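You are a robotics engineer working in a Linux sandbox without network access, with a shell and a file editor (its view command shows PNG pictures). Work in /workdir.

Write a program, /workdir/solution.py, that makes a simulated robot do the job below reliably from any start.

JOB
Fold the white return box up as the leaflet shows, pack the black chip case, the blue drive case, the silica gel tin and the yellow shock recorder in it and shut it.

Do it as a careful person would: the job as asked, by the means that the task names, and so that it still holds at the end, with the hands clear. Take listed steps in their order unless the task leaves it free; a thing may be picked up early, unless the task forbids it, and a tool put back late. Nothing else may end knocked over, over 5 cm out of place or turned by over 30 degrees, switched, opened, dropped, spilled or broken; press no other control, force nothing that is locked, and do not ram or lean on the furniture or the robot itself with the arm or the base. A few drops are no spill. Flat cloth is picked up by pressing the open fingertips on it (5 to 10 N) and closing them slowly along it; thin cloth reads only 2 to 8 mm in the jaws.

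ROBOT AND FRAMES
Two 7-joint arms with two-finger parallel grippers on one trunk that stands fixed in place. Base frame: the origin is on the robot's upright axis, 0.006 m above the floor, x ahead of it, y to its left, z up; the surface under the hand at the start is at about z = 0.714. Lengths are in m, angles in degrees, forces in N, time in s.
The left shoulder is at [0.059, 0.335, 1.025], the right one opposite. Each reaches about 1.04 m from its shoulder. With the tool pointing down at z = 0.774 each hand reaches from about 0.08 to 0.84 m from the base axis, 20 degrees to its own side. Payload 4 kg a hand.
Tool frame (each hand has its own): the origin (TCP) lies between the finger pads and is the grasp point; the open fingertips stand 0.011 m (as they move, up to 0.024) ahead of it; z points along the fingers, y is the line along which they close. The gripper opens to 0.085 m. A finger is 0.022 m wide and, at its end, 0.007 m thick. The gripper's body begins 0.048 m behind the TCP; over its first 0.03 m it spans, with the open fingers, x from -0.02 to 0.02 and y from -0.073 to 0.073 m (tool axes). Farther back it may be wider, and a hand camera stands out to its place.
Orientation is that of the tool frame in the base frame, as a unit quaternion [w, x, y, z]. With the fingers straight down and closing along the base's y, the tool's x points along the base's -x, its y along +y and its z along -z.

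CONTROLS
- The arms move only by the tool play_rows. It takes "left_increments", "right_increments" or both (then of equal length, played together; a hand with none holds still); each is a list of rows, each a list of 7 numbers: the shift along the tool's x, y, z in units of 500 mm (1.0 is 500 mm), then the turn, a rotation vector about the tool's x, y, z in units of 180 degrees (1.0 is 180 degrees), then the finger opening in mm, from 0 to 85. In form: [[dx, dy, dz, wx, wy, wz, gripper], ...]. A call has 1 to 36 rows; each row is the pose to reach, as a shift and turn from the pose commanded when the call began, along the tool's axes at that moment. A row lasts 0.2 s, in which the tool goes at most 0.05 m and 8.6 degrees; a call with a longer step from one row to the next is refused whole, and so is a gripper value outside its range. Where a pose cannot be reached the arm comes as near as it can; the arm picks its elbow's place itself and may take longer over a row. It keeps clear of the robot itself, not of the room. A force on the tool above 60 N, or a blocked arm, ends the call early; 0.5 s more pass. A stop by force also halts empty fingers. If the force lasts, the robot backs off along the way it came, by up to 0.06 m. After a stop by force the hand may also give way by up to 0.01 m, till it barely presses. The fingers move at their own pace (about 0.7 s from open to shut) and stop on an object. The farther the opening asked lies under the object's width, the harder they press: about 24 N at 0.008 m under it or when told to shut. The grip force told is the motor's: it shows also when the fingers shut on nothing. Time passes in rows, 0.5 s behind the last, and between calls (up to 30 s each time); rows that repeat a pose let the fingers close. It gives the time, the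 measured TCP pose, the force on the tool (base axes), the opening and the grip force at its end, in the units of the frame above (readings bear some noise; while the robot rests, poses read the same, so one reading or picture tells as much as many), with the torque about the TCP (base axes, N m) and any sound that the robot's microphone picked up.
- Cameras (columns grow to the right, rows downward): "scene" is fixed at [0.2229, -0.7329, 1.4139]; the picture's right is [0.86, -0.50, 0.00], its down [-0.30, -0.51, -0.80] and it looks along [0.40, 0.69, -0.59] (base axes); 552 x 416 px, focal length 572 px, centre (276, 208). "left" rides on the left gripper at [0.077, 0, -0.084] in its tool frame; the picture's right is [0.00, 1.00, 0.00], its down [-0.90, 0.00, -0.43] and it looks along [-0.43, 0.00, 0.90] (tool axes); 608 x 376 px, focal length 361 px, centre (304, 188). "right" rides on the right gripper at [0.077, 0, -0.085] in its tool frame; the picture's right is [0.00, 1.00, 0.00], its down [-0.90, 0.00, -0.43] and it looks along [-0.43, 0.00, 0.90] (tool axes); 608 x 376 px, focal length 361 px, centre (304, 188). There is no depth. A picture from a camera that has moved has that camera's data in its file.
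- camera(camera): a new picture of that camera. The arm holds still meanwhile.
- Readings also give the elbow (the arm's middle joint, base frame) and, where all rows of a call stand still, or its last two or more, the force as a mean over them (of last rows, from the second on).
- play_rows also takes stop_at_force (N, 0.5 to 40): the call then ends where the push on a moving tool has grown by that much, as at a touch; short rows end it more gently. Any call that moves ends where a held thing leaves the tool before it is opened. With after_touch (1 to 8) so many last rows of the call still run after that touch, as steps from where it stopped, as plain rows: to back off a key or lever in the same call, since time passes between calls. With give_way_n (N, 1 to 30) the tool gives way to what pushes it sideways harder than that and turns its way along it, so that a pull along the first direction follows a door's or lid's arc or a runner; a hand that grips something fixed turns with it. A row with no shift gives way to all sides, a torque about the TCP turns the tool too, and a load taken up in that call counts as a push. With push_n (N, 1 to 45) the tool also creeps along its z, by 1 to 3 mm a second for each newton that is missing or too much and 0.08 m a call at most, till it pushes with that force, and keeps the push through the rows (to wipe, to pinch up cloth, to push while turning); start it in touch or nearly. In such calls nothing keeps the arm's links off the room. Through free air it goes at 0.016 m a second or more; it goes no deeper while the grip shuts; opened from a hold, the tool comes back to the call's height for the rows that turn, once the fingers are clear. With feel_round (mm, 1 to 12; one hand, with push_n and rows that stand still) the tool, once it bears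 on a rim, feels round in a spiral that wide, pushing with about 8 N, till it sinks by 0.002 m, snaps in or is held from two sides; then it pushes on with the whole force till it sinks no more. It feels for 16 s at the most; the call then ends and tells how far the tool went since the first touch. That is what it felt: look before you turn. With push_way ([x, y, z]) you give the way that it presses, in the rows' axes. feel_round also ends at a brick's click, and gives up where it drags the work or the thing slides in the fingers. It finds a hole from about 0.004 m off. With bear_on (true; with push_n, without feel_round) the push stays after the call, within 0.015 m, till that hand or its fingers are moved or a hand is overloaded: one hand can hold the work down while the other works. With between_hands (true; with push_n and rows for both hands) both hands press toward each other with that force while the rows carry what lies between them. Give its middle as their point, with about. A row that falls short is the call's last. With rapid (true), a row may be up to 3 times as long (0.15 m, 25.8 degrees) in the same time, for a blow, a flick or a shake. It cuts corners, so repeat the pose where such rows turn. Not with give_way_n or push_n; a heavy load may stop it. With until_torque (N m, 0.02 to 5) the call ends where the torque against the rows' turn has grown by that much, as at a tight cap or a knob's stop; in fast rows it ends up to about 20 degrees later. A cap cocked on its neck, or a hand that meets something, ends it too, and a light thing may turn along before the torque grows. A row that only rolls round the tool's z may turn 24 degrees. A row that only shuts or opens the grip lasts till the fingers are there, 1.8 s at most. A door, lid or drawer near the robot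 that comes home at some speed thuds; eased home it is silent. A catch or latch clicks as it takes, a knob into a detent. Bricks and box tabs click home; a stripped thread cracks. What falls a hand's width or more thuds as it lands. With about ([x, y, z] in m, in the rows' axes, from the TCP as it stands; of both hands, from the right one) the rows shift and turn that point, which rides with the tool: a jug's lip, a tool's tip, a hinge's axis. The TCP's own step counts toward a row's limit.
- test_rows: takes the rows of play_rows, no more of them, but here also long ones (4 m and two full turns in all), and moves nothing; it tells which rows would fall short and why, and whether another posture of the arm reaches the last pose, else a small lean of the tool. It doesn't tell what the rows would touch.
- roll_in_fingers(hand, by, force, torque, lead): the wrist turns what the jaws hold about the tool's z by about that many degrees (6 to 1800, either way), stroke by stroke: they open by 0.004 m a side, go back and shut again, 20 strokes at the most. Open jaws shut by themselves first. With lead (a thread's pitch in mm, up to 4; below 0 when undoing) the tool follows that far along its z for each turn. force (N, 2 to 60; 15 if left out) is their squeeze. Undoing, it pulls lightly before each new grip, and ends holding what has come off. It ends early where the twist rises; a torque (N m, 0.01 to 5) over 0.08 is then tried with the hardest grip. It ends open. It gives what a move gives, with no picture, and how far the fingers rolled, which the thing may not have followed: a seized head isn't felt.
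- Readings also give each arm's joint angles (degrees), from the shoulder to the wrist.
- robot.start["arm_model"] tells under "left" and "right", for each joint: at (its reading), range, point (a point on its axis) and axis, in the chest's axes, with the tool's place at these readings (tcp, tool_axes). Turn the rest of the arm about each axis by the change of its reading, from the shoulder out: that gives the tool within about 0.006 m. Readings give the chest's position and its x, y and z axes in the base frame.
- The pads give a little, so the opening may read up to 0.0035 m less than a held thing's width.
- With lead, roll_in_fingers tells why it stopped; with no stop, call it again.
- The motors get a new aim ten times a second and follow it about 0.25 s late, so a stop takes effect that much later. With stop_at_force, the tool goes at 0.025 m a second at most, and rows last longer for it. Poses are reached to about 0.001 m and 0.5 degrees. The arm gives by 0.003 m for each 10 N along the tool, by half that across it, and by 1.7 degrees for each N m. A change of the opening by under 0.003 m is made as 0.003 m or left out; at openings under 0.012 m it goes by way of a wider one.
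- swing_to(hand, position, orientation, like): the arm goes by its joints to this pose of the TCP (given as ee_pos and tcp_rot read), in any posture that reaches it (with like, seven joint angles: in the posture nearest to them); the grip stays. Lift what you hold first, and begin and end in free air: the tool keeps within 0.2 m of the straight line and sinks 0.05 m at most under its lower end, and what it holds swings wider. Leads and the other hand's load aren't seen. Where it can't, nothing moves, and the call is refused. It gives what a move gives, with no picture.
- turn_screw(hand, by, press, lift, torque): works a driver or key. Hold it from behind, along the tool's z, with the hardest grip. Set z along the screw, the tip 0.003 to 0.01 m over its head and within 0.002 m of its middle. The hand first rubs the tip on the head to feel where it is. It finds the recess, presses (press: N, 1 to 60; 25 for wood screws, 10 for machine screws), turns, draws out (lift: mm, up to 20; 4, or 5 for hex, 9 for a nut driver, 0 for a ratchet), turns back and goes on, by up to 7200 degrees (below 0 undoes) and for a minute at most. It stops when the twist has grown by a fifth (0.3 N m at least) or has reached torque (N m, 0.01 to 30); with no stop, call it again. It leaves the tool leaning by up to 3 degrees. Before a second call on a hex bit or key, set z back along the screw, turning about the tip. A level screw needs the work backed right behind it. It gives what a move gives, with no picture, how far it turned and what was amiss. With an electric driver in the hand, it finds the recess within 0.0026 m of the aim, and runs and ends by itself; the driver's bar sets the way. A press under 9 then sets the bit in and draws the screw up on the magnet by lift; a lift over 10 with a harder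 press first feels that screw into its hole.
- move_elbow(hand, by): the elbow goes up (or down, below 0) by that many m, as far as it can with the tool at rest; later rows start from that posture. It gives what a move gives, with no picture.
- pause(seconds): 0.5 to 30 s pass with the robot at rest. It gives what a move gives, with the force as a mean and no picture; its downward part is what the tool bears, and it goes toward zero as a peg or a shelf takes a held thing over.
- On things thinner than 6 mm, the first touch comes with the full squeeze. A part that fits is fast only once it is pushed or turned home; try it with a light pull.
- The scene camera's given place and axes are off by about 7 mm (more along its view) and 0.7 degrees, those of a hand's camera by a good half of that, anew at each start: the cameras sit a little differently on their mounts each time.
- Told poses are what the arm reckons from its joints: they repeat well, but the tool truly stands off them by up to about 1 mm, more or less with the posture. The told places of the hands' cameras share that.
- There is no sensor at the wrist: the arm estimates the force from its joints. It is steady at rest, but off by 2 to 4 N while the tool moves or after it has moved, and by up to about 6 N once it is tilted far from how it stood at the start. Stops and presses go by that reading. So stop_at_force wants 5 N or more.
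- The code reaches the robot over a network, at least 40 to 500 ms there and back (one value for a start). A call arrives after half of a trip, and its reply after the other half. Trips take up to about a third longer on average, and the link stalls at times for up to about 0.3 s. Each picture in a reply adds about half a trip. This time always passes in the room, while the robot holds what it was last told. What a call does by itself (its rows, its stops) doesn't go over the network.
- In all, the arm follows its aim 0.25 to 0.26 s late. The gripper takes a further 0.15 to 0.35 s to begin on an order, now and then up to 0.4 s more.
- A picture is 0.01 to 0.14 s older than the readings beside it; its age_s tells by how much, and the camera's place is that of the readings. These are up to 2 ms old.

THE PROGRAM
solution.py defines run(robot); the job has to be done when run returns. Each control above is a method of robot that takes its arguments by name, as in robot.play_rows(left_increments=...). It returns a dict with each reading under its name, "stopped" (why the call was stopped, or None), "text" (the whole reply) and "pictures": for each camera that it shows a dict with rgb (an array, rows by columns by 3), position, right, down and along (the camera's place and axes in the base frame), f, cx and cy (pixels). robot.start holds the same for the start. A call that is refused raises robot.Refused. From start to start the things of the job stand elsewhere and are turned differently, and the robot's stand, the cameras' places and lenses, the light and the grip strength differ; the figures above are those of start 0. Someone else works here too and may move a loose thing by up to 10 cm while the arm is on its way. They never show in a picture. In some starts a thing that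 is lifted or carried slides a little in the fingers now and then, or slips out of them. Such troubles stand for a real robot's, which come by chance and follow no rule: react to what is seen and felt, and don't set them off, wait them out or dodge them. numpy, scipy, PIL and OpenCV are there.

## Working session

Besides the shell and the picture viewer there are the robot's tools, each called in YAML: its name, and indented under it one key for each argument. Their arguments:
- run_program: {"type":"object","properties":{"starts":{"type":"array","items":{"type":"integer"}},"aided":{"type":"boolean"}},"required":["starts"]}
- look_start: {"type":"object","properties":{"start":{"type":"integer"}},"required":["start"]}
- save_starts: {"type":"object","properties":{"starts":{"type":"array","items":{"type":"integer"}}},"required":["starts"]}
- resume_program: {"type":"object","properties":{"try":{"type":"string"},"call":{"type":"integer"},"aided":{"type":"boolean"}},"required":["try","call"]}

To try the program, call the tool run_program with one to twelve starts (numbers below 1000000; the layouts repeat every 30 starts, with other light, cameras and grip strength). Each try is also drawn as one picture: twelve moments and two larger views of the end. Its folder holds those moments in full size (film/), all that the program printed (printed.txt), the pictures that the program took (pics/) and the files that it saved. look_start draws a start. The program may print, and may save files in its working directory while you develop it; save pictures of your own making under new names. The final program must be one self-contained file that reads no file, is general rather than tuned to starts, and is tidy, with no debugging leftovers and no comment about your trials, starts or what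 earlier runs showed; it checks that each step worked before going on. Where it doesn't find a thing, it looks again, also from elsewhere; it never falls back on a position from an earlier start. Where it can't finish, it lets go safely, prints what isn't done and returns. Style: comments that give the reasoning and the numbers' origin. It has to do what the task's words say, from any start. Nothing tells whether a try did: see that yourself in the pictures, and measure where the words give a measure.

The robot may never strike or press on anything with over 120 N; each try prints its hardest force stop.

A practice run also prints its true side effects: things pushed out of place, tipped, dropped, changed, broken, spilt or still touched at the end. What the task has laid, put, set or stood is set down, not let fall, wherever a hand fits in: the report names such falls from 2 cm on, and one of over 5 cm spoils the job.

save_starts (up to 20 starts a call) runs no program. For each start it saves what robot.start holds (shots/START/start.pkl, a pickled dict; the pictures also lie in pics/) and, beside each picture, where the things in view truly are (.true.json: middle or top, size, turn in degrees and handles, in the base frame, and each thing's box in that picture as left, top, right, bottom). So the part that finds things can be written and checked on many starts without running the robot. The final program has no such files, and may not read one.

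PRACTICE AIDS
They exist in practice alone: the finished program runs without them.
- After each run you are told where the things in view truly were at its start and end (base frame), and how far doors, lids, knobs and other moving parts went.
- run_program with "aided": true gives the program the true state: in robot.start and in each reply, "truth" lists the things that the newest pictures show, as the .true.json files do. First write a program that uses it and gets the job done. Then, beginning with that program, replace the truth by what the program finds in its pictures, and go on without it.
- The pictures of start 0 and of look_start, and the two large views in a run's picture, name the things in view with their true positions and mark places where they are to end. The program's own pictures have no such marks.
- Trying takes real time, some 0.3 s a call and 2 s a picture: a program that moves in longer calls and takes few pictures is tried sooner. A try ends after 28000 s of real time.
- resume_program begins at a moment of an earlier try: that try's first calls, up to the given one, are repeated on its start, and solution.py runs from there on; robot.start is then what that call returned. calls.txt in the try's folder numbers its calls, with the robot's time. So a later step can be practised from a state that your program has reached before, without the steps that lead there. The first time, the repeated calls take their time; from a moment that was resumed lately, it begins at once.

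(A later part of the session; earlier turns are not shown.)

```bash
cd /workdir && cat src/d_arms.py src/e_bench.py
```

```text
# ------------------------------------------------------------------- the arms

SHOULDER = {hand: vec(59, 335 * k, 1025) for hand, k in SIDE.items()}
WRIST = 310                 # from the TCP back to the wrist, by the arm's model
REACH = 735                 # from the shoulder to the wrist with the elbow straight
CAMERA = vec(77, 0, -84)    # the hand's camera in tool axes
CAMERA_TILT = 25.5


def stretch(hand, pose):
    return np.linalg.norm(pose.tcp - WRIST * pose.R[:, 2] - SHOULDER[hand])


def lean_and_roll(hand, pose):
    """The tool's lean as a rotation vector, and its camera's heading once it stands upright.

    The last joint ends where the camera points at the elbow, about 20 degrees
    outside the shoulder, so the heading is counted from the opposite side.
    """
    lean = unit(np.cross(-Z, pose.R[:, 2])) * np.arccos(np.clip(-pose.R[2, 2], -1, 1))
    middle = heading(pose.tcp - SHOULDER[hand]) - 20 * SIDE[hand]
    return lean, middle + wrap(heading(pose.R[:, 0] @ cv2.Rodrigues(lean)[0]) - middle)


def crossing(hand, first, last):
    """Poses along a straight line, rolling the way that the last joint allows."""
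    (lean, roll), (last_lean, last_roll) = lean_and_roll(hand, first), lean_and_roll(hand, last)
    count = 2 + int(max(abs(last_roll - roll) / 60, np.linalg.norm(last.tcp - first.tcp) / 90))
    return [Pose(first.tcp + t * (last.tcp - first.tcp),
                 cv2.Rodrigues(lean + t * (last_lean - lean))[0]
                 @ turn(Z, roll + t * (last_roll - roll)) @ tool(X),
                 last.grip if t else first.grip) for t in np.linspace(0, 1, count)]


class Arms:
    """Moves the hands.  `at` holds their measured poses, `aim` the commanded ones.

    The arms are soft (about 2 N a mm downward), so a steady push is an aim
    that lies some millimetres inside the work.
    """

    def __init__(self, robot):
        self.robot = robot
        self.take(robot.start)
        self.aim = dict(self.at)

    def take(self, reply):
        self.at = {hand: Pose(1000 * np.array(reply[hand + '_ee_pos']),
                              Rotation.from_quat(np.roll(reply[hand + '_tcp_rot'], -1)).as_matrix(),
                              np.clip(1000 * reply[hand + '_gripper_width'], 0, OPEN))
                   for hand in HANDS}
        self.force = {hand: np.array(reply[hand + '_wrist_force']) for hand in HANDS}

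    def adopt(self, hand):
        self.aim[hand] = self.at[hand]._replace(grip=self.aim[hand].grip)

    def rows(self, paths):
        def row(aim, pose):
            return vec(*(pose.tcp - aim.tcp) @ aim.R / 500, *rotation_vector(aim.R.T @ pose.R) / 180,
                       pose.grip).tolist()

        return {hand + '_increments': [row(self.aim[hand], pose) for pose in path[:36]]
                for hand, path in paths.items()}

    def can(self, hand, path):
        sample = [path[int(k)] for k in np.unique(np.linspace(0, len(path) - 1, 36).round())]
        return 'fall short' not in self.robot.test_rows(**self.rows({hand: sample}))['text']

    def fill_in(self, paths, step):
        """The paths cut into rows of at most step mm and 8 degrees, in time with each other."""
        filled = {hand: [self.aim[hand]] for hand in paths}
        for goals in zip(*paths.values()):
            legs = [(path, path[-1], goal, rotation_vector(path[-1].R.T @ goal.R))
                    for path, goal in zip(filled.values(), goals)]
            count = 1 + int(max(max(np.linalg.norm(goal.tcp - first.tcp) / step, np.linalg.norm(swing) / 8)
                                for _, first, goal, swing in legs))
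            for path, first, goal, swing in legs:
                path += [Pose(first.tcp + t * (goal.tcp - first.tcp),
                              first.R @ turn(swing, t * np.linalg.norm(swing)), goal.grip)
                         for t in np.arange(1, count + 1) / count]
        return {hand: path[1:] for hand, path in filled.items()}

    def move(self, paths, step=40, carrying=False, **options):
        """Moves the hands through their paths, at most step mm in each 0.2 s.

        The robot also reports a lost load when card slides off an empty
        finger, which is a failure only when something is being carried.
        """
        while all(paths.values()):
            paths = self.fill_in(paths, step)
            reply = self.robot.play_rows(**self.rows(paths), **options)
            self.take(reply)
            trouble = reply['stopped'] or ('out of reach' if 'out of reach' in reply['text'] else '')
            row = re.search(r'row (\d+)', trouble)
            done = int(row.group(1)) if row else 36
            for hand, path in paths.items():
                self.aim[hand] = path[:done][-1]
                if trouble:
                    self.adopt(hand)
            if trouble and (carrying or 'left the tool' not in trouble):
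                raise Failed(trouble)
            paths = {hand: path[done - bool(trouble):] for hand, path in paths.items()}

    def grip(self, hand, width):
        self.move({hand: [self.aim[hand]._replace(grip=width)] * 3})

    def swing(self, hand, pose):
        """Goes to the pose in a posture with the elbow high."""
        self.take(self.robot.swing_to(
            hand=hand, position=(pose.tcp / 1000).tolist(), like=[-20, 25, -50, 65, 20, 80, 50],
            orientation=np.roll(Rotation.from_matrix(pose.R).as_quat(), 1).tolist()))
        self.adopt(hand)

    def wait(self, seconds):
        self.take(self.robot.pause(seconds=seconds))


# ------------------------------------------------- looking and getting about

class Bench:
    """What is known about the table, the box and the parts, and how the hands get about there."""

    def __init__(self, robot):
        self.robot, self.arms = robot, Arms(robot)
        self.mounts = {hand: np.zeros(6) for hand in HANDS}
        self.box = self.table = self.holder = None
        self.parts = {}

    def toward_shoulder(self, hand, point=0 * X):
        """The level direction from a point to the hand's shoulder, both in the box frame."""
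        return unit(level(self.box.to_box(SHOULDER[hand]) - point))

    def route(self, hand, pose):
        """Up, across at the lowest height that clears the card, and down to the pose."""
        for height in self.box['z'] + steps(90, 330, 40):
            ends = [shifted(end, excess(height - tip_of(end)[2]) * Z) for end in (self.arms.aim[hand], pose)]
            across = crossing(hand, *ends)
            if self.box.gap(self.arms.fill_in({hand: across}, 25)[hand][-1:] + across) > 15:
                break
        return across + [pose]

    def approach(self, hand, plans):
        """Takes the hand to the start of the first plan that the arm can follow, and returns it.

        A plan is a list of paths.
        """
        for plan in plans:
            poses = [pose for path in plan for pose in path]
            if all(250 < stretch(hand, pose) < REACH - 15 for pose in poses):
                route = self.route(hand, poses[0])
                if self.arms.can(hand, route + poses):
                    self.arms.move({hand: route})
                    return plan
        raise Failed(f'the {hand} arm cannot get there')

    def release(self):
        """Takes the holding finger off the floor, gently so that the card doesn't jump."""
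        if self.holder:
            hand, self.holder = self.holder, None
            self.arms.move({hand: [shifted(self.arms.at[hand], 8 * Z)._replace(grip=0)]}, 7)
            self.park(hand)

    def park(self, hand):
        """Puts the hand out of the other one's way, on its own side."""
        k = SIDE[hand]
        R = tool(-k * Y, 20 * k * Y)
        self.approach(hand, ([[Pose(vec(x, self.box['y'] + k * y, self.box['z'] + 240), R,
                                    self.arms.aim[hand].grip)]] for y in (260, 200) for x in (420, 500)))

    def hold(self, hand, spot, brace):
        """Pins the floor to the table with one shut hand.

        It presses with 40 N, and with 8 N toward `brace`, from where the other hand will push.
        """
        def plans():
            for lean in (0, -12, -24, 12):
                for camera in (-side, side):
                    R = tool(camera, 24 * side + lean * X)
                    poses = [self.box.pose(spot + (CARD + dip(R) + z) * Z, R) for z in (12, 0, -8)]
                    yield [poses[:1], poses[1:]]

        arms, side = self.arms, SIDE[hand] * Y
        if self.holder != OTHER[hand]:
            self.park(OTHER[hand])
        self.release()
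        _, press = self.approach(hand, plans())
        free = arms.force[hand]
        arms.move({hand: press}, 6)
        self.holder = hand
        for _ in range(2):
            lacking = 40 * Z - 8 * self.box.R @ brace - (arms.force[hand] - free)
            arms.move({hand: [shifted(arms.aim[hand], -lacking * [0.6, 0.6, 0.4])]}, 4)
        if arms.force[hand][2] - free[2] < 25:
            raise Failed('the finger does not bear on the floor')
        self.box['z'] = tip_of(arms.at[hand])[2] - dip(press[0].R) - CARD + 0.6

    def picture(self, hand):
        return View(self.robot.camera(camera=hand)['pictures'][hand], hand, self.arms.at, self.mounts[hand])

    def view(self, hand, target, offset):
        """A picture of the target from `offset` away (box frame), or from as near there as can be."""
        def plans():
            for way in (0, 60, 120, 200):
                eye = target + offset + way * home
                along = unit(target - eye)
                for roll in (0, 30, -30, 60, 90, 135):
                    side = turn(Z, roll * SIDE[hand]) @ (-SIDE[hand] * Y)
                    up = unit(side - along * (side @ along))
                    R = self.box.R @ np.column_stack([up, np.cross(along, up), along]) @ turn(Y, CAMERA_TILT)
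                    pose = Pose(self.box.to_base(eye) - R @ CAMERA, R, OPEN)
                    if self.box.gap([pose]) > 20:
                        yield [[pose]]

        home = self.toward_shoulder(hand, target + offset)
        self.approach(hand, plans())
        return self.picture(hand)

    def locate(self, views, unsure):
        """Fits the box to the views; `unsure` gives the range of each crease that has moved."""
        for span, swing, blur in ((15, 4, 2), (110, 30, 6)):
            box = search_place(self.box, views, self.box.place + grid(
                *[np.linspace(-span, span, 15)] * 2, np.linspace(-swing, swing, 9)), blur)
            box = search_place(box, views, box.place + grid(
                *[np.linspace(-span, span, 9) / 10] * 2, np.linspace(-swing, swing, 9) / 7), 1.2)
            for name, (low, high) in unsure.items():
                box = search_angle(box, views, name, steps(low, high, 2))
            bent = {name: 5 if name in unsure else 2 for name in CREASES if abs(box[name]) > 5}
            box = fit(box, views, {'x': 5, 'y': 5, 'yaw': 2, **bent})
            if support(box, views) > 0.5:
                self.box = box
                return True
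        return False

    def look(self, hand, target, offset=300 * Z, unsure=()):
        """Looks at the box; where that fails, again from higher up and from the side."""
        for further in (0 * Z, 100 * Z + 80 * SIDE[hand] * Y):
            if self.locate([self.view(hand, target, offset + further)], dict(unsure)):
                return
        raise Failed('the box is not found')

    def expect(self, name, low, high):
        if not low <= self.box[name] <= high:
            raise Failed(f'the {name} stands at {self.box[name]:.0f} degrees')

    def note_parts(self, views, names=PARTS):
        for name in names:
            sighting = find_part(PARTS[name], views, self.box.origin + PART_HEIGHT * Z, 480)
            if sighting:
                self.parts[name] = sighting

    def gap_to_parts(self, points, but=None):
        """How far the points lie, seen from above, from the nearest part on the table."""
        gaps = np.full(points.shape[:-1], 1000.0)
        for name, sighting in self.parts.items():
            if name != but:
                off = abs((points - sighting.at) @ turn(Z, sighting.yaw))[..., :2] - vec(*PARTS[name][:2]) / 2
                gaps = np.minimum(gaps, np.linalg.norm(excess(off), axis=-1) - excess(-off.max(-1)))
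        return gaps

    def cost_of_places(self, places, wrists):
        """How badly each place (x, y, yaw) suits the box, counting the way there.

        `wrists` tells for each hand where in the box frame its wrist has to get to.
        """
        rim = self.box.to_box(self.box.rim()[::9, 0])
        rim = rim[rim[:, 2] < 60]
        cost = 0.1 * np.linalg.norm((places - self.box.place) * [1, 1, 2], axis=1)
        cost += 4 * excess(12 - self.table.margin(placed(PANELS['floor'].outline, places)).min(1))
        for part in (1 / 3, 2 / 3, 1):
            points = placed(rim, self.box.place + part * (places - self.box.place))
            cost += 10 * excess(15 * part - self.table.clearance(points).min(1))
            gap = self.gap_to_parts(points).min(1)
            cost += 3 * excess(-gap) + 0.3 * excess(15 * part - gap)
        for hand, points in wrists.items():
            points = placed(points, places) + self.box['z'] * Z
            cost += excess(np.linalg.norm(points - SHOULDER[hand], axis=2).max(1) - (REACH - 40)) / 2
            cost += excess(220 - points[..., 0].min(1))     # nearer than that it meets the trunk
        return cost
```

```bash
cd /workdir && cat src/f_tray.py src/z_run.py
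```

```text
# ---------------------------------------------------------- finding the blank

def find_blank(bench):
    """Finds the blank, the table and the parts, and how the hand cameras really sit."""
    arms, mounts = bench.arms, list(bench.mounts.values())
    free = {'x': 20, 'y': 20, 'z': 20, 'yaw': 5}
    for hand, y in (('left', 230), ('right', -130)):
        R = tool(-SIDE[hand] * Y, CAMERA_TILT * SIDE[hand] * Y)
        arms.swing(hand, Pose(vec(530, y, 1270) - R @ CAMERA, R, OPEN))
    high = [bench.picture(hand) for hand in HANDS]
    box = Box.flat(x=0, y=0, z=718, yaw=0)
    box = search_place(box, high, grid(steps(300, 750, 15), steps(-200, 380, 15), steps(-60, 110, 5)), 7,
                       np.flatnonzero(RIM_INNER & (RIM_CREASE == ''))[::3])
    box = search_place(box, high, box.place + grid(steps(-15, 15, 3), steps(-15, 15, 3), steps(-5, 5, 1)), 3)
    box = fit(box, high, free, (8, 5, 3, 2), mounts)
    if support(box, high) < 0.6:
        raise Failed('the flat box is not found')
    bench.box = box
    # Near views with the cameras turned another way tell their shifts from their tilts.
    near = [bench.view(hand, vec(50, 0, 0), box.R.T @ vec(0, 110 * k, 290)) for hand, k in SIDE.items()]
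    bench.box = fit(box, high + near, free, (6, 3, 2, 2), mounts)
    if min(support(bench.box, [view]) for view in near) < 0.6:
        raise Failed('the box has moved')
    bench.note_parts(high)
    bench.table = Table(bench.box, high, bench.parts.values())


def shift_blank(bench):
    """Slides the blank under one finger until its floor is on the table and within reach."""
    wrists = {'left': [(130, 150, 350), (0, 215, 330), (-130, 150, 350)],
              'right': [(130, -150, 350), (140, -70, 350), (0, -215, 330), (-240, 0, 330)]}
    shifts = grid(steps(-120, 120, 8), steps(-120, 120, 8), [0])
    shift = shifts[bench.cost_of_places(bench.box.place + shifts, wrists).argmin()]
    if np.linalg.norm(shift) > 10:
        bench.hold('left', 40 * X, bench.box.R.T @ unit(shift))
        arms = bench.arms
        before, pressed = tip_of(arms.at['left']), arms.aim['left']
        arms.move({'left': [shifted(pressed, 8 * Z), shifted(pressed, shift + 8 * Z)]}, 10)
        bench.box['x'], bench.box['y'], _ = bench.box.origin + tip_of(arms.at['left']) - before
        bench.release()


# ------------------------------------------------------------ walls and ears

class Edge:
    """The free edge of a panel with a level crease, worked with the pad of one open finger."""

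    GRIP = 30

    def __init__(self, crease, outward, width):
        self.crease, self.outward, self.width = crease + CARD / 2 * Z, outward, width

    def at(self, angle, beyond=0):
        return self.crease + (self.width + beyond) * arc(self.outward, angle)

    def catch(self):
        """The fingertip slides along the table until its pad presses on the edge with about 20 N."""
        return [level(self.at(0, beyond)) + z * Z for beyond, z in ((6, -2), (-20, -2), (-20, 0))]

    def scoop(self, lift):
        """Friction lifts the edge; let go, it stays some 8 degrees up and a fingertip fits under it."""
        return [*(self.at(a, -20) for a in steps(3, lift, 7)),
                self.at(35, -3), self.at(22, 3), self.at(15, 8), level(self.at(0, 8)) - Z, level(self.at(0, -10)) - Z]

    def behind(self, angle):
        """The fingertip's place when the pad has pushed the edge round to this angle."""
        return (self.at(angle) - 10 * arc(self.outward, max(angle, 90))
                - self.outward * np.interp(angle, [20, 60, 90], [12, 6, 0]))

    def plans(self, bench, hand, paths):
        """The paths at those spots along the edge where no part is in the finger's way."""
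        def crowding(shift):
            finger = self.at(0, 15) + np.outer(shift + vec(-11, 0, 11), along)
            return excess(16 - bench.gap_to_parts(bench.box.to_base(finger)).min())

        along = np.cross(self.outward, Z)
        along *= np.sign(along @ bench.toward_shoulder(hand, self.at(0)))
        ways = grid([0, 20, -20, 40, -40, 60, -60], [0, 10, 20, 30, -15], [-1, 1])
        for shift, lean, camera in sorted(ways, key=lambda w: 4 * crowding(w[0]) + abs(w[0]) / 8 + abs(w[1])):
            R = turn(np.cross(Z, along), lean) @ tool(camera * along, 10 * self.outward)
            aside = np.sign(R[:, 1] @ self.outward) * self.GRIP / 2
            yield [[bench.box.pose(point + shift * along + dip(R) * Z, R, self.GRIP, aside) for point in path]
                   for path in paths]


def come_down(bench, hand, plans):
    """Like approach, but it makes sure that the fingers have not come down on something."""
    free = bench.arms.force[hand][2]
    plan = bench.approach(hand, plans)
    if bench.arms.force[hand][2] - free > 9:
        raise Failed(f'something is under the {hand} hand')
    return plan


def half_of(hand):
    """The creases on one side, with the range that each may be in."""
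    return {hand + ' side': (0, 112), hand + ' front ear': (-50, 110), hand + ' back ear': (-50, 110)}


def look_at_half(bench, hand):
    bench.look(hand, vec(0, 130 * SIDE[hand], 0), vec(0, 20 * SIDE[hand], 300), half_of(hand))


def fold_side(bench, hand):
    """Bends one side wall to 165 degrees for 10 s, from where it springs back to upright."""
    name, outward, arms = hand + ' side', SIDE[hand] * Y, bench.arms
    edge = Edge(HALF_Y * outward, outward, WALL)
    bench.hold(OTHER[hand], -32 * outward, outward)
    look_at_half(bench, hand)
    angle = bench.box[name]
    beside = edge.at(angle) + 7 * outward + (8 if angle < 20 else -10) * Z
    _, catch, scoop, bend, ease = come_down(bench, hand, edge.plans(bench, hand, [
        [beside], edge.catch(), edge.scoop(55),
        [edge.behind(a) for a in steps(max(angle, 14), 165, 8)],
        [edge.behind(a) for a in steps(165, 66, 17)] + [edge.at(66, 20)]]))
    if angle < 20:
        arms.move({hand: catch}, 5)
        arms.move({hand: scoop[:-5]}, 5)
        arms.move({hand: scoop[-5:]}, 7)
    arms.move({hand: bend}, 10)
    arms.wait(10)
    arms.move({hand: ease})
    bench.box[name] = 92
    look_at_half(bench, hand)
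    bench.expect(name, 86, 112)


def bend_ear(bench, hand, end, angle, seconds):
    """Sweeps an ear inward with a shut fingertip, low down so as to spare the side's crease."""
    def spot(R, a, gap=0):
        along, outer = vec(j * cos(a), -k * sin(a), 0), vec(j * sin(a), k * cos(a), 0)
        # A finger that leans over the ear meets its top edge, 35 mm higher, first.
        thickness = 11 * abs(outer @ R[:, :2]).sum() + excess(35 * outer @ R[:, 2] / -R[2, 2])
        return (vec(j * EAR_X, k * HALF_Y, 14) + np.interp(a, [30, 120], [50, 42]) * along
                + (CARD / 2 + gap + thickness) * outer)

    def plans():
        for lean in (0, 10, 20, 30, -12):
            for camera in (X, -X):
                R = tool(camera, lean * bench.toward_shoulder(hand, vec(j * 130, k * 100, 0)))
                yield [[bench.box.pose(point, R) for point in path] for path in (
                    [spot(R, start, 8)], [spot(R, a) for a in steps(start, angle, 14)],
                    [spot(R, a) for a in steps(angle, 70, 20)] + [spot(R, 70) + 55 * Z])]

    name, k, j = f'{hand} {end} ear', SIDE[hand], 1 if end == 'back' else -1
    start = bench.box[name]
    _, bend, ease = come_down(bench, hand, plans())
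    bench.arms.move({hand: bend})
    bench.arms.wait(seconds)
    bench.arms.move({hand: ease})
    bench.box[name] = 92


def straighten_side(bench, hand):
    """Bending its ears leaves a side leaning out by some 6 degrees: pushes it back upright."""
    def plans():
        for lean in (0, -12, -24):
            for camera in (X, -X):
                poses = [bench.box.pose(vec(0, SIDE[hand] * y, 35), tool(camera, lean * X)) for y in (132, 109)]
                yield [poses[:1], poses[1:] * 3 + poses[:1]]

    bench.arms.move({hand: bench.approach(hand, plans())[1]}, 6)


def fold_ears(bench, hand):
    """Folds both ears of one side in, just past square so that they don't push the walls out."""
    if bench.holder != OTHER[hand]:
        bench.hold(OTHER[hand], -32 * SIDE[hand] * Y, 0 * Y)
        look_at_half(bench, hand)
    for end, angle in (('front', 161), ('back', 165)):
        now = bench.box[f'{hand} {end} ear']
        if now < 88:
            bend_ear(bench, hand, end, angle, 5 if now < 60 else 15)
    straighten_side(bench, hand)
    look_at_half(bench, hand)
    bench.expect(hand + ' front ear', 80, 105)
    bench.expect(hand + ' back ear', 88, 108)


def inner_wall(wall, fold, distance, y=0):
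    """A point on the front wall's inner leaf, with the wall and the leaf at these angles."""
    return (vec(-HALF_X, y, CARD / 2) + (WALL + WALL_TOP / 2) * arc(-X, wall)
            + distance * arc(-X, wall + fold))


def look_at_front(bench):
    bench.look('right', vec(-70, -20, 0), vec(0, -130, 290),
               {'front wall': (0, 96), 'inner wall': (-10, 100)})


def raise_front(bench):
    """Lifts the front wall by the edge of its inner leaf and holds it upright for 8 s."""
    def behind(wall, fold):
        return (inner_wall(wall, fold, edge.width) - 13 * arc(-X, max(wall + fold, 90))
                + X * np.interp(wall + fold, [20, 60, 90], [12, 6, 0]))

    arms = bench.arms
    edge = Edge(-(HALF_X + WALL + WALL_TOP / 2) * X, -X, INNER_WALL + WALL_TOP / 2)
    bench.hold('left', vec(40, 10, 0), -X)
    look_at_front(bench)
    _, catch, scoop, lift, ease = come_down(bench, 'right', edge.plans(bench, 'right', [
        [edge.at(0, 7) + 8 * Z], edge.catch(), edge.scoop(65),
        [behind(0, f) for f in steps(20, 50, 6)]
        + [behind(a, np.interp(a, [40, 90], [50, 36])) for a in steps(6, 90, 6)],
        [behind(a, np.interp(a, [40, 85], [20, 35])) for a in steps(85, 40, 8)] + [vec(-155, 0, 115)]]))
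    arms.move({'right': catch}, 5)
    arms.move({'right': scoop[:-5]}, 5)
    arms.move({'right': scoop[-5:]}, 7)
    arms.move({'right': lift}, 11)
    arms.wait(8)
    arms.move({'right': ease})
    bench.box.update({'front wall': 51, 'wall top': 7, 'inner wall': 10})
    look_at_front(bench)
    bench.expect('front wall', 38, 96)


def at_front(hand):
    """Ways (y, tool axes) for a hand to stand over the front wall beside the other one."""
    side = SIDE[hand] * Y
    for lean in (0, -12, 12):
        yield 55 * side[1], tool(side, 12 * side + lean * X)
        yield 45 * side[1], tool(-side, 30 * side + lean * X)


def lock_front(bench):
    """Rolls the inner leaf over the ears and presses its tabs into the floor's slots.

    The right finger rolls it down inside; the left jaws squeeze it against the
    wall; then a push of 30 N on the wall's top clicks the tabs home.
    """
    def rolls():
        for y, R in at_front('right'):
            aside = FINGER_THICKNESS * np.sign(R[0, 1])
            angles = [(a, np.interp(a, [40, 88], [20, 45])) for a in steps(40, 88, 6)]
            angles += [(88, f) for f in steps(53, 126, 7)]
            points = [inner_wall(a, f, np.interp(f, [45, 100], [36, 45]), y) for a, f in angles]
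            yield [[box.pose(point, R, 0, aside) for point in [vec(-160, y, 115)] + points],
                   [box.pose(vec(-82, y, z + dip(R)), R) for z in (100, 62, 37)]]

    def squeezes():
        for y, R in at_front('left'):
            yield [[box.pose(vec(-60, y, 75), R, 70)],
                   [box.pose(vec(-EAR_X, y, 8 + dip(R)), R, grip) for grip in (40, 20, 8, 4, 0) for _ in range(3)]]

    arms, box = bench.arms, bench.box
    roll, press = bench.approach('right', rolls())
    arms.move({'right': roll}, 12)
    box.update({'front wall': 90, 'wall top': 63, 'inner wall': 63})
    bench.release()
    _, squeeze = bench.approach('left', squeezes())
    arms.move({'left': squeeze}, 15)
    arms.move({'right': press[:2]})
    arms.move({'right': press[2:]}, 3)
    arms.move({'right': press[1:2]}, 8)
    arms.grip('left', 40)
    box.update({'wall top': 90, 'inner wall': 90})
    bench.park('left')
    bench.look('right', vec(0, 0, 0), vec(0, -30, 320), {'front wall': (40, 96), 'inner wall': (0, 100)})
    bench.expect('inner wall', 80, 100)


# -------------------------------------------------------------------- the job

STEPS = [
    ('finding the flat box', find_blank),
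    ('bringing it within reach', shift_blank),
    ('folding the right side', fold_side, 'right'),
    ('folding the left side', fold_side, 'left'),
    ('folding the left ears', fold_ears, 'left'),
    ('folding the right ears', fold_ears, 'right'),
    ('raising the front wall', raise_front),
    ('locking the front wall', lock_front),
]


def attempt(bench, step, *details):
    try:
        step(bench, *details)
        return True
    except (Failed, bench.robot.Refused) as trouble:
        print('Trouble:', trouble)
        return False


def work(bench, todo):
    for k, (name, *step) in enumerate(todo):
        if not attempt(bench, *step):
            print('Not done:', ', '.join(name for name, *_ in todo[k:]))
            return
    print('The box is folded, packed and shut.')


def run(robot):
    work(Bench(robot), STEPS)
```

```bash
cd /workdir && cat src/c_scene.py; cat dev/build.sh; cat dev/hooks.py
```

```text
# -------------------------------------------------------- the parts, the table

# face: rectangles (colour, length, width, shift across), each painted over the one before
# spot: where in the box the part goes, clear of the walls, the wings and the flap
Part = namedtuple('Part', 'length width face spot')
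PART_HEIGHT = 17
PARTS = {
    'black chip case': Part(51, 51, [('dark', 51, 51, 0), ('light', 37, 32, 0), ('red', 37, 6, 13)],
                            (-30, 42)),
    'blue drive case': Part(68, 32, [('plain', 76, 40, 0), ('blue', 68, 32, 0), ('plain', 51, 23, 0)],
                            (36, 42)),
    'silica gel tin': Part(46, 46, [('plain', 38, 30, 0), ('orange', 30, 19, 0)], (-30, -42)),
    'yellow shock recorder': Part(60, 36, [('plain', 68, 44, 0), ('yellow', 60, 36, 0),
                                           ('plain', 43, 21, 0)], (36, -42)),
}
HUES = {'red': (2, 10), 'orange': (20, 10), 'yellow': (44, 12), 'blue': (224, 20)}
Sighting = namedtuple('Sighting', 'score at yaw')


def level_square(middle, half, step):
    ticks = steps(-half, half, step)
    return middle + grid(ticks, ticks, [0]).reshape(len(ticks), len(ticks), 3)


def colours_of(rgb, step):
    """For each colour's name, how well each pixel (step mm wide) answers to it, from 0 to 1."""
    hue, saturation, value = cv2.split(cv2.cvtColor(rgb + 10, cv2.COLOR_RGB2HSV))
    vivid = np.clip((saturation - 0.24) / 0.2, 0, 1)
    colours = {name: vivid * np.clip(2.5 - 2 * abs(wrap(hue - middle)) / width, 0, 1)
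               for name, (middle, width) in HUES.items()}
    light = np.clip((value / ndimage.maximum_filter(value, int(30 / step)) - 0.45) / 0.2, 0, 1)
    return {**colours, 'plain': 1 - vivid, 'light': light * (1 - vivid), 'dark': 1 - light}


def match_face(part, view, middle, half, step, yaws):
    """The best sighting of the part's top in a level square round middle."""
    points = level_square(middle, half, step)
    rgb, seen = view.from_above(points)
    colours = colours_of(rgb, step)
    best = Sighting(0, middle, 0)
    for yaw in yaws:
        along, across, _ = np.moveaxis(level_square(0, 42, step) @ turn(Z, yaw), 2, 0)
        taken, score = np.zeros(along.shape, bool), 1
        for colour, length, width, shift in part.face[::-1]:
            zone = (abs(along) < length / 2) & (abs(across - shift) < width / 2) & ~taken
            taken |= zone
            score = score * abs(cv2.filter2D(colours[colour] * seen, -1, zone / zone.sum(),
                                             borderType=cv2.BORDER_CONSTANT)) ** (1 / len(part.face))
        if score.max() > best.score:
            best = Sighting(score.max(), points.reshape(-1, 3)[score.argmax()], yaw)
    return best


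def find_part(part, views, middle, half):
    """Where the views show the part's top, which is level with middle; None if nowhere."""
    sightings = []
    for view in views:
        rough = match_face(part, view, middle, half, 3, range(0, 360, 15))
        sightings.append(match_face(part, view, rough.at, 54, 1, rough.yaw + steps(-12, 12, 2)))
    best = max(sightings, key=lambda sighting: sighting.score)
    return best if best.score > 0.66 else None


class Table:
    """The table's near and left edges, and whatever else lies on it round the flat blank."""

    STEP = 3

    def __init__(self, box, views, sightings):
        self.points = level_square(box.origin, 600, self.STEP)
        flat = self.points.reshape(-1, 3)
        known = box.hides(box.origin + 1e6 * Z, flat).reshape(self.points.shape[:2])
        known = ndimage.binary_dilation(known, iterations=3)
        pictures = [view.from_above(self.points) for view in views]
        pictures = [(rgb, seen & ~known) for rgb, seen in pictures]
        self.edges = self.find_edges(box, pictures)
        for sighting in sightings:
            known |= np.linalg.norm((self.points - sighting.at)[..., :2], axis=2) < 60
        top = (self.margin(self.points) > 25) & ~known
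        taken = np.zeros(top.shape, bool)
        for rgb, seen in pictures:
            grey = rgb.mean(2)
            unlike = (colours_of(rgb, self.STEP)['plain'] < 0.3) | (grey > 1.6 * np.median(grey[seen & top]))
            taken |= ndimage.binary_opening(unlike & seen & top, iterations=3)
        self.free = self.STEP * ndimage.distance_transform_edt(~taken)

    def find_edges(self, box, pictures):
        """(outward normal, distance) of two white rims at right angles to each other."""
        ridges = []
        for rgb, seen in pictures:
            bright = np.log(rgb.mean(2) + 5)
            ridge = bright - ndimage.grey_opening(bright, 9)
            ridges.append(self.points[(ridge > 0.15) & ndimage.binary_erosion(seen, iterations=2)])
        ridges = np.concatenate(ridges) - box.origin

        def best_line(angle):
            normal = turn(Z, angle) @ X
            counts, limits = np.histogram(ridges @ normal, steps(0, 600, 2))
            counts = np.convolve(counts, [-0.5] * 6 + [1] * 6 + [-0.5] * 6, 'same')
            return counts.max(), (normal, box.origin @ normal + limits[counts.argmax()] + 6)

        corners = [(best_line(angle + 90), best_line(angle + 180))
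                   for angle in box['yaw'] + steps(-45, 45, 0.5)]
        return [edge for _, edge in max(corners, key=lambda pair: pair[0][0] + pair[1][0])]

    def margin(self, points):
        """How far the points lie inside the table's edges."""
        return np.min([distance - points @ normal for normal, distance in self.edges], 0)

    def clearance(self, points):
        """How far the points lie from things that are not part of the job."""
        cells = np.rint((points - self.points[0, 0])[..., :2] / self.STEP).astype(int)
        return self.free[tuple(np.moveaxis(np.clip(cells, 0, len(self.free) - 1), -1, 0))]


#!/bin/bash
# build.sh STOP MAXFAIL [try step]
cd /workdir
( cat src/*.py; echo "STOP=${1:-99}; MAXFAIL=${2:-99}"; [ -n "$3" ] && cat runs/$3/state$4.txt; cat dev/hooks.py ) > solution.py
python3 -m pyflakes solution.py 2>/dev/null | grep -v RESUME; python3 -c "exec(open('solution.py').read())"
if [ -n "$3" ]; then python3 - <<P
exec(open('runs/$3/state$4.txt').read()); print(RESUME[:3])
L=open('runs/$3/calls.txt').read().split('\n')
print([l for l in L if len(l.split())>2 and abs(float(l.split()[1])-RESUME[1])<3])
P
fi

# ======== development hooks
import pickle, base64, zlib, traceback, time, os
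np.set_printoptions(precision=1, suppress=True, linewidth=200)
SH={'left side':'LS','right side':'RS','left front ear':'LFE','right front ear':'RFE','left back ear':'LBE','right back ear':'RBE','front wall':'FW','wall top':'WT','inner wall':'IW','back wall':'BW','lid':'LID','left wing':'LW','right wing':'RW','flap':'FL'}
TRUE={}; SEEN={}; NOW={'t':0,'n':0,'pic':0}; B=[None]; THINGS={}
def log(*a):
    with open('log.txt','a') as f: print(*a,file=f)
def v(a,n=0): return '['+' '.join(f'{x:.{n}f}' for x in a)+']'
def eat(r):
    NOW['t']=r.get('t',NOW['t']); fresh=set()
    for t in r.get('truth',[]):
        n=t['name'].replace('white return box','').replace('lid wing','wing').replace('lid flap','flap').strip()
        if n in SH: TRUE[n]=t['now']; fresh.add(n)
        elif n=='': TRUE.update(x=t['centre'][0]*1e3,y=t['centre'][1]*1e3,z=(t['centre'][2]+sum(t['foot_top_z']))/3*1e3-1.5,yaw=wrap(t['yaw']+90),tilt=t['tilt'])
        else: THINGS[n]=t
    NOW['fresh']=fresh
def changes():
    o=''
    for n,x in TRUE.items():
        if n!='z' and abs(x-SEEN.get(n,0))>1.5: o+=f"{SH.get(n,n)}={x:.0f} "; SEEN[n]=x
    return o
class Proxy:
    def __init__(s,r): s.r=r; s.start=r.start; s.Refused=r.Refused; eat(r.start)
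    def __getattr__(s,name):
        def call(**kw):
            r=getattr(s.r,name)(**kw); NOW['n']+=1
            if name=='test_rows':
                if 'short' in r['text']: log('    test',re.sub(r'row [\d, ]+\(','(',r['text'])[:130])
                return r
            eat(r); o=f"  {NOW['t']:.0f}s "
            if name=='camera':
                NOW['pic']+=1; o+=f"pic{NOW['pic']} {kw['camera']} "
            elif B[0].box:
                b=B[0].box
                for h in HANDS:
                    if h+'_increments' in kw:
                        p=Pose(1000*np.array(r[h+'_ee_pos']),Rotation.from_quat(np.roll(r[h+'_tcp_rot'],-1)).as_matrix(),1000*r[h+'_gripper_width'])
                        o+=f"{h[0]}{v(b.to_box(tip_of(p)))} F{v(r[h+'_wrist_force']@b.R)} g{p.grip:.0f} L{v(-57.3*np.arcsin(p.R[:,2]@b.R)[:2])}c{heading(p.R[:,0]@b.R):.0f} "
            ex=[l[:140] for l in r['text'].split('\n') if name!='camera' and not l.startswith(('t:','left_','right_','chest','left joints','right joints'))]
            log(o+changes(),*ex)
            return r
        return call
_locate=Bench.locate
def locate(s,views,unsure):
    before=s.box; t0=time.process_time(); ok=_locate(s,views,unsure)
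    if TRUE:
        log('  LOOK',ok,'sup %.2f'%support(s.box,views),'err',v([s.box[k]-TRUE[k] for k in('x','y','z','yaw')],1),*[f"{SH[n]} {s.box[n]:.0f}/{TRUE[n]:.0f}"+'!'*int(abs(s.box[n]-TRUE[n])>4) for n in NOW['fresh'] if n in unsure or abs(s.box[n]-TRUE[n])>4],'%.1fs'%(time.process_time()-t0))
    else: log('  LOOK',ok,'sup %.2f'%support(s.box,views),v(s.box.place),*[f"{SH[n]} {s.box[n]:.0f}" for n in unsure])
    pickle.dump(dict(views=[x.raw for x in views],before=dict(before),after=dict(s.box),true=dict(TRUE),unsure=unsure,things=THINGS,mounts=s.mounts),open(f"look{NOW['pic']:03d}.pkl",'wb'))
    return ok
Bench.locate=locate
_vinit=View.__init__
def vinit(s,picture,hand,poses,mount):
    _vinit(s,picture,hand,poses,mount); s.raw=(picture,hand,{h:tuple(p) for h,p in poses.items()})
View.__init__=vinit
_note=Bench.note_parts
def note(s,views,*a):
    _note(s,views,*a)
    log('  PARTS',*[f"{n[:5]} {x.score:.2f}{v(s.box.to_box(x.at)[:2])}"+(f"e{np.linalg.norm(x.at[:2]-1e3*np.array(THINGS[n]['centre'][:2])):.0f}" if n in THINGS else '') for n,x in s.parts.items()])
    pickle.dump(dict(views=[x.raw for x in views],after=dict(s.box),true=dict(TRUE),things=THINGS,mounts=s.mounts),open(f"parts{NOW['pic']:03d}.pkl",'wb'))
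Bench.note_parts=note
def plain(o):
    if isinstance(o,(Pose,Sighting)): return ('@',type(o).__name__,[plain(x) for x in o])
    if isinstance(o,Box): return ('@','Box',dict(o))
    if isinstance(o,(Bench,Arms,Table)): return ('#',type(o).__name__,{k:plain(x) for k,x in vars(o).items() if k!='robot'})
    if isinstance(o,dict): return {k:plain(x) for k,x in o.items()}
    if isinstance(o,np.ndarray): return ('A',str(o.dtype),(o.round() if o.size>1000 else o).tolist())
    if isinstance(o,np.generic): return o.item()
    return o
def rich(o):
    if isinstance(o,dict): return {k:rich(x) for k,x in o.items()}
    if isinstance(o,tuple) and o and isinstance(o[0],str):
        if o[0]=='A': return np.array(o[2],o[1])
        if o[0]=='@': return Box(o[2]) if o[1]=='Box' else globals()[o[1]](*map(rich,o[2]))
        if o[0]=='#':
            x=object.__new__(globals()[o[1]]); vars(x).update(rich(o[2])); return x
    return o
_attempt=attempt
def attempt(bench,step,*d):
    k=[i for i,s in enumerate(STEPS) if tuple(s[1:])==(step,*d)]
    if k:
        k=k[0]
        if not os.path.exists(f'state{k}.txt'): open(f'state{k}.txt','w').write('RESUME='+repr((k,NOW['t'],NOW['n'],base64.b64encode(zlib.compress(pickle.dumps(plain(bench))))))+'\n')
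        if k>=STOP: raise SystemExit
        log(f"== {k} {STEPS[k][0]} t={NOW['t']}")
    def wrapped(*a):
        try: step(*a)
        except (Failed,bench.robot.Refused) as e:
            log('FAILED',step.__name__,*d,e); NOW['fails']=NOW.get('fails',0)+1
            if NOW['fails']>MAXFAIL: raise SystemExit
            raise
    return _attempt(bench,wrapped,*d)
def run(robot):
    robot=Proxy(robot); k=0
    if robot.start.get('t',1)>0:
        k,NOW['t'],NOW['n'],blob=RESUME; b=rich(pickle.loads(zlib.decompress(base64.b64decode(blob)))); b.robot=b.arms.robot=robot
    else: b=Bench(robot)
    B[0]=b
    try: work(b,STEPS[k:]); log('END',NOW['t'])
    except SystemExit: log('STOP',NOW['t'])
    except Exception: log('CRASH',traceback.format_exc())
    if not os.path.exists(f'state{len(STEPS)}.txt'): open(f'state{len(STEPS)}.txt','w').write('RESUME='+repr((len(STEPS),NOW['t'],NOW['n'],base64.b64encode(zlib.compress(pickle.dumps(plain(b))))))+'\n')
```

```bash
cd /workdir && tail -n 28 runs/052_start3/log.txt | cut -c1-260; echo ------; tail -n 14 runs/052_start0/log.txt | cut -c1-330
```

```text
  322s r[-83 -55 65] F[-2 -0 -0] g0 L[0 -12]c-90 
  324s l[-83 58 13] F[1 1 -1] g40 L[0 12]c90 IW=108 
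  330s l[-76 245 220] F[-0 -0 -0] g40 L[-3 20]c-80 
    test right hand would fall short: (row 2: joint 7 at its end (1 is at the shoulder); short by 0.026 m and 38.0 degrees; another posture
    test right hand would fall short: (row 2: joint 7 at its end (1 is at the shoulder); short by 0.021 m and 27.0 degrees; another posture
    test right hand would fall short: (row 2: joint 7 at its end (1 is at the shoulder); short by 0.021 m and 32.0 degrees; another posture
    test right hand would fall short: (row 2: joint 7 at its end (1 is at the shoulder); short by 0.035 m and 38.0 degrees; another posture
    test right hand would fall short: (row 2: joint 7 at its end (1 is at the shoulder); short by 0.03 m and 25.0 degrees; another posture 
    test right hand would fall short: (row 2: joint 7 at its end (1 is at the shoulder); short by 0.014 m and 21.0 degrees; another posture
    test right hand would fall short: (row 2: joint 7 at its end (1 is at the shoulder); short by 0.017 m and 24.0 degrees; another posture
    test right hand would fall short: (row 2: joint 7 at its end (1 is at the shoulder); short by 0.019 m and 31.0 degrees; another posture
    test right hand would fall short: (row 2: joint 7 at its end (1 is at the shoulder); short by 0.027 m and 33.0 degrees; another posture
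    test right hand would fall short: (row 2: joint 7 at its end (1 is at the shoulder); short by 0.021 m and 19.0 degrees; another posture
    test right hand would fall short: (row 2: joint 7 at its end (1 is at the shoulder); short by 0.007 m and 3.0 degrees; another posture 
    test right hand would fall short: (row 2: joint 7 at its end (1 is at the shoulder); short by 0.013 m and 21.0 degrees; another posture
    test right hand would fall short: (row 2: joint 7 at its end (1 is at the shoulder); short by 0.015 m and 21.0 degrees; another posture
    test right hand would fall short: (row 2: joint 7 at its end (1 is at the shoulder); short by 0.019 m and 30.0 degrees; another posture
    test right hand would fall short: (row 2: joint 7 at its end (1 is at the shoulder); short by 0.023 m and 26.0 degrees; another posture
    test right hand would fall short: (row 2: joint 7 at its end (1 is at the shoulder); short by 0.011 m and 9.0 degrees; another posture 
    test right hand would fall short: (row 3: joint 7 at its end (1 is at the shoulder); short by 0.043 m and 20.0 degrees; another posture
    test right hand would fall short: (row 2: joint 7 at its end (1 is at the shoulder); short by 0.011 m and 17.0 degrees; another posture
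    test right hand would fall short: (row 2: joint 7 at its end (1 is at the shoulder); short by 0.022 m and 30.0 degrees; another posture
    test right hand would fall short: (row 3: joint 7 at its end (1 is at the shoulder); short by 0.072 m and 62.0 degrees; another posture
    test right hand would fall short: (row 3: joint 7 at its end (1 is at the shoulder); short by 0.042 m and 28.0 degrees; another posture
  336s r[-85 -129 229] F[-0 0 0] g85 L[-32 -13]c-52 
  336s pic14 right 
  LOOK True sup 0.87 err [-0.3 0.4 -0.4 -0.4] WT 90/71! IW 90/108! FW 91/90 0.5s
END 335.9
------
  274s l[39 9 15] F[-0 -0 -1] g0 L[-2 25]c-91 WT=70 
  277s l[23 262 218] F[-1 -2 1] g0 L[7 19]c-112 FW=85 
  283s l[-59 55 75] F[-1 -1 1] g71 L[-0 12]c90 x=494 RFE=90 LFE=90 WT=71 
  302s l[-81 54 16] F[1 -1 7] g52 L[-1 12]c90 x=500 yaw=16 FW=89 WT=73 IW=99 
  303s r[-80 -54 65] F[1 1 0] g0 L[-0 -12]c-90 
  306s r[-77 -55 52] F[-2 -3 23] g0 L[-0 -12]c-90 y=116 
  307s r[-80 -54 64] F[0 1 1] g0 L[-0 -12]c-90 x=498 yaw=14 
  314s l[-82 55 17] F[-1 1 3] g51 L[-1 12]c90 y=114 
    test left hand would fall short: (row 5: joint 6, 7 at its end (1 is at the shoulder); short by 0.002 m and 7.0 degrees; another postur
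    test left hand would fall short: (row 5: joint 6, 7 at its end (1 is at the shoulder); short by 0.006 m and 23.0 degrees; another postu
    test left hand would fall short: (row 5: joint 6, 7 at its end (1 is at the shoulder); short by 0.003 m and 14.0 degrees; another postu
    test left hand would fall short: (row 5: joint 6, 7 at its end (1 is at the shoulder); short by 0.006 m and 28.0 degrees; another postu
FAILED lock_front the left arm cannot get there
END 313.9
```

```bash
cd /workdir && for s in 0 2 3; do echo "--- $s"; sed -n '/== 7/,$p' runs/052_start$s/log.txt | grep -v 'test ' | cut -c1-220; done; echo '--- 15'; sed -n '/== 6/,$p' runs/052_start15/log.txt | grep -v 'test ' | cut -c1-220; cat dev/e8.py
```

```text
--- 0
== 7 locking the front wall t=259.7
  266s r[-164 -54 115] F[1 0 -0] g0 L[-0 -12]c-90 
  272s r[-51 -54 36] F[2 -0 7] g0 L[-1 -12]c-90 FW=90 WT=67 IW=66 
  274s l[39 9 15] F[-0 -0 -1] g0 L[-2 25]c-91 WT=70 
  277s l[23 262 218] F[-1 -2 1] g0 L[7 19]c-112 FW=85 
  283s l[-59 55 75] F[-1 -1 1] g71 L[-0 12]c90 x=494 RFE=90 LFE=90 WT=71 
  302s l[-81 54 16] F[1 -1 7] g52 L[-1 12]c90 x=500 yaw=16 FW=89 WT=73 IW=99 
  303s r[-80 -54 65] F[1 1 0] g0 L[-0 -12]c-90 
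  306s r[-77 -55 52] F[-2 -3 23] g0 L[-0 -12]c-90 y=116 
  307s r[-80 -54 64] F[0 1 1] g0 L[-0 -12]c-90 x=498 yaw=14 
  314s l[-82 55 17] F[-1 1 3] g51 L[-1 12]c90 y=114 
FAILED lock_front the left arm cannot get there
END 313.9
--- 2
== 7 locking the front wall t=277.1
  285s r[-167 -54 117] F[0 -1 -1] g0 L[-0 -12]c-90 y=101 
  291s r[-55 -53 36] F[3 -1 8] g0 L[-0 -12]c-90 FW=90 WT=67 IW=70 
  292s l[38 9 15] F[0 1 -1] g0 L[-1 24]c-90 x=453 FW=85 WT=70 IW=67 
  296s l[-114 228 219] F[-0 -1 1] g0 L[-6 19]c-72 RFE=90 
  301s l[-61 55 76] F[-0 1 -1] g70 L[0 12]c90 
  307s l[-84 54 11] F[-0 -1 0] g9 L[0 12]c90 FW=90 IW=110 
  308s r[-82 -54 66] F[-0 -1 -0] g0 L[-0 -12]c-90 
  311s r[-82 -53 57] F[-0 -10 31] g0 L[-0 -12]c-90 x=455 WT=74 IW=107 
  312s r[-83 -54 66] F[-1 -1 -0] g0 L[-0 -12]c-90 
  314s l[-84 55 12] F[0 -0 0] g40 L[0 12]c90 
  320s l[-113 229 220] F[0 0 -1] g40 L[-6 19]c-72 
  326s r[15 -43 201] F[3 -1 0] g85 L[12 -27]c121 
  326s pic14 right 
  LOOK True sup 0.95 err [0.7 2.0 0.3 0.0] FW 89/90 IW 90/106! WT 91/73! 0.5s
END 325.6
--- 3
== 7 locking the front wall t=283.6
  291s r[-169 -54 117] F[-1 -0 0] g0 L[0 -12]c-90 
  296s r[-56 -53 36] F[2 0 8] g0 L[-0 -12]c-90 LFE=90 FW=86 WT=72 RFE=90 IW=70 
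  298s l[39 14 15] F[-1 -0 -1] g0 L[-1 24]c-91 x=454 
  301s l[-76 244 219] F[1 -0 -1] g0 L[-3 19]c-80 IW=68 
  307s l[-60 57 75] F[-0 1 2] g70 L[0 12]c90 x=452 IW=67 
  315s l[-84 58 11] F[1 1 -1] g9 L[0 12]c90 x=455 FW=90 IW=110 
  317s r[-84 -55 63] F[-0 1 0] g0 L[0 -12]c-90 
  320s r[-83 -54 57] F[-2 -9 29] g0 L[-0 -12]c-90 
  322s r[-83 -55 65] F[-2 -0 -0] g0 L[0 -12]c-90 
  324s l[-83 58 13] F[1 1 -1] g40 L[0 12]c90 IW=108 
  330s l[-76 245 220] F[-0 -0 -0] g40 L[-3 20]c-80 
  336s r[-85 -129 229] F[-0 0 0] g85 L[-32 -13]c-52 
  336s pic14 right 
  LOOK True sup 0.87 err [-0.3 0.4 -0.4 -0.4] WT 90/71! IW 90/108! FW 91/90 0.5s
END 335.9
--- 15
== 6 raising the front wall t=250.9
  256s r[-270 -25 230] F[-1 -2 -0] g85 L[-18 -8]c24 
  258s l[1 32 14] F[-3 2 -2] g0 L[1 25]c-90 
  262s l[195 182 218] F[-2 2 -0] g0 L[18 8]c-156 
  265s l[41 10 20] F[-3 2 -1] g0 L[-0 24]c-90 
  267s l[40 10 7] F[-2 6 14] g0 L[-0 24]c-90 
  268s l[40 10 7] F[5 9 30] g0 L[-0 25]c-89 x=510 
  270s l[40 10 7] F[6 4 35] g0 L[-0 25]c-89 
  273s r[-86 -126 172] F[-1 -3 -2] g85 L[-13 -44]c47 
  273s pic12 right 
  LOOK True sup 0.95 err [-3.1 0.9 -0.2 0.1] FW 2/1 0.6s
  280s r[-186 -2 12] F[-1 1 2] g30 L[-10 0]c-90 
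  282s r[-174 -2 1] F[-24 -3 4] g32 L[-8 -0]c-91 y=-16 
  284s r[-171 -3 11] F[-1 -1 1] g30 L[-8 -0]c-91 x=512 y=-13  stopped in row 3 (right hand): the held thing left the tool; the commanded pose is now the measured one
  287s r[-141 1 33] F[-1 -1 0] g30 L[-10 -0]c-90 
  291s r[-171 1 1] F[-3 0 1] g30 L[-10 -0]c-90 
  296s r[-50 1 91] F[-3 -3 3] g30 L[-10 -0]c-90 x=531 y=24 IW=7 FW=68 WT=8 
  305s 
  307s r[-142 1 118] F[-0 0 1] g30 L[-10 0]c-90 IW=1 FW=37 WT=1 
  313s r[-87 -122 171] F[-1 -3 -2] g85 L[-13 -45]c47 
  313s pic13 right 
  LOOK True sup 0.94 err [-3.0 1.3 -0.2 0.5] FW 37/37 IW -4/1! 1.1s
FAILED raise_front the front wall stands at 37 degrees
END 312.9
def main(robot):
    d=Dev(robot,B7()); rebase(d)
    h='left'
    for g,z in [(40,10),(20,10),(8,10),(4,10),(0,10)]:
        c=V(-83,55,z)
        d.go(h,(c,None,g,pad(0,g)),c,c,step=15); log([d.ang(n) for n in('FW','WT','IW')],d.A.last['left_finger_force'],d.A.last['left_gripper_width'])
    d.wait(2); log([d.ang(n) for n in('FW','WT','IW')])
    for z in (5,0):
        d.go(h,[-83,55,z],step=3); log([d.ang(n) for n in('FW','WT','IW')],d.A.last['left_finger_force'],d.A.last['left_gripper_width'])
    d.go(h,[-83,55,9],step=3)
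    c=V(-82,-55,62)
    d.go('right',(c+40*Z,None,0,pad(0,0)),c)
    for z in (52,47,42):
        d.go('right',[-82,-55,z],step=3); log([d.ang(n) for n in('FW','WT','IW')])
    d.go('right',c); park(d,'right',(0,-200))
    c=V(-83,55,9)
    d.go(h,(c,None,40),c,c,c)
    d.go(h,c+100*Z); d.wait(5); log([d.ang(n) for n in('FW','WT','IW')])
    d.cam('left','scene')
```

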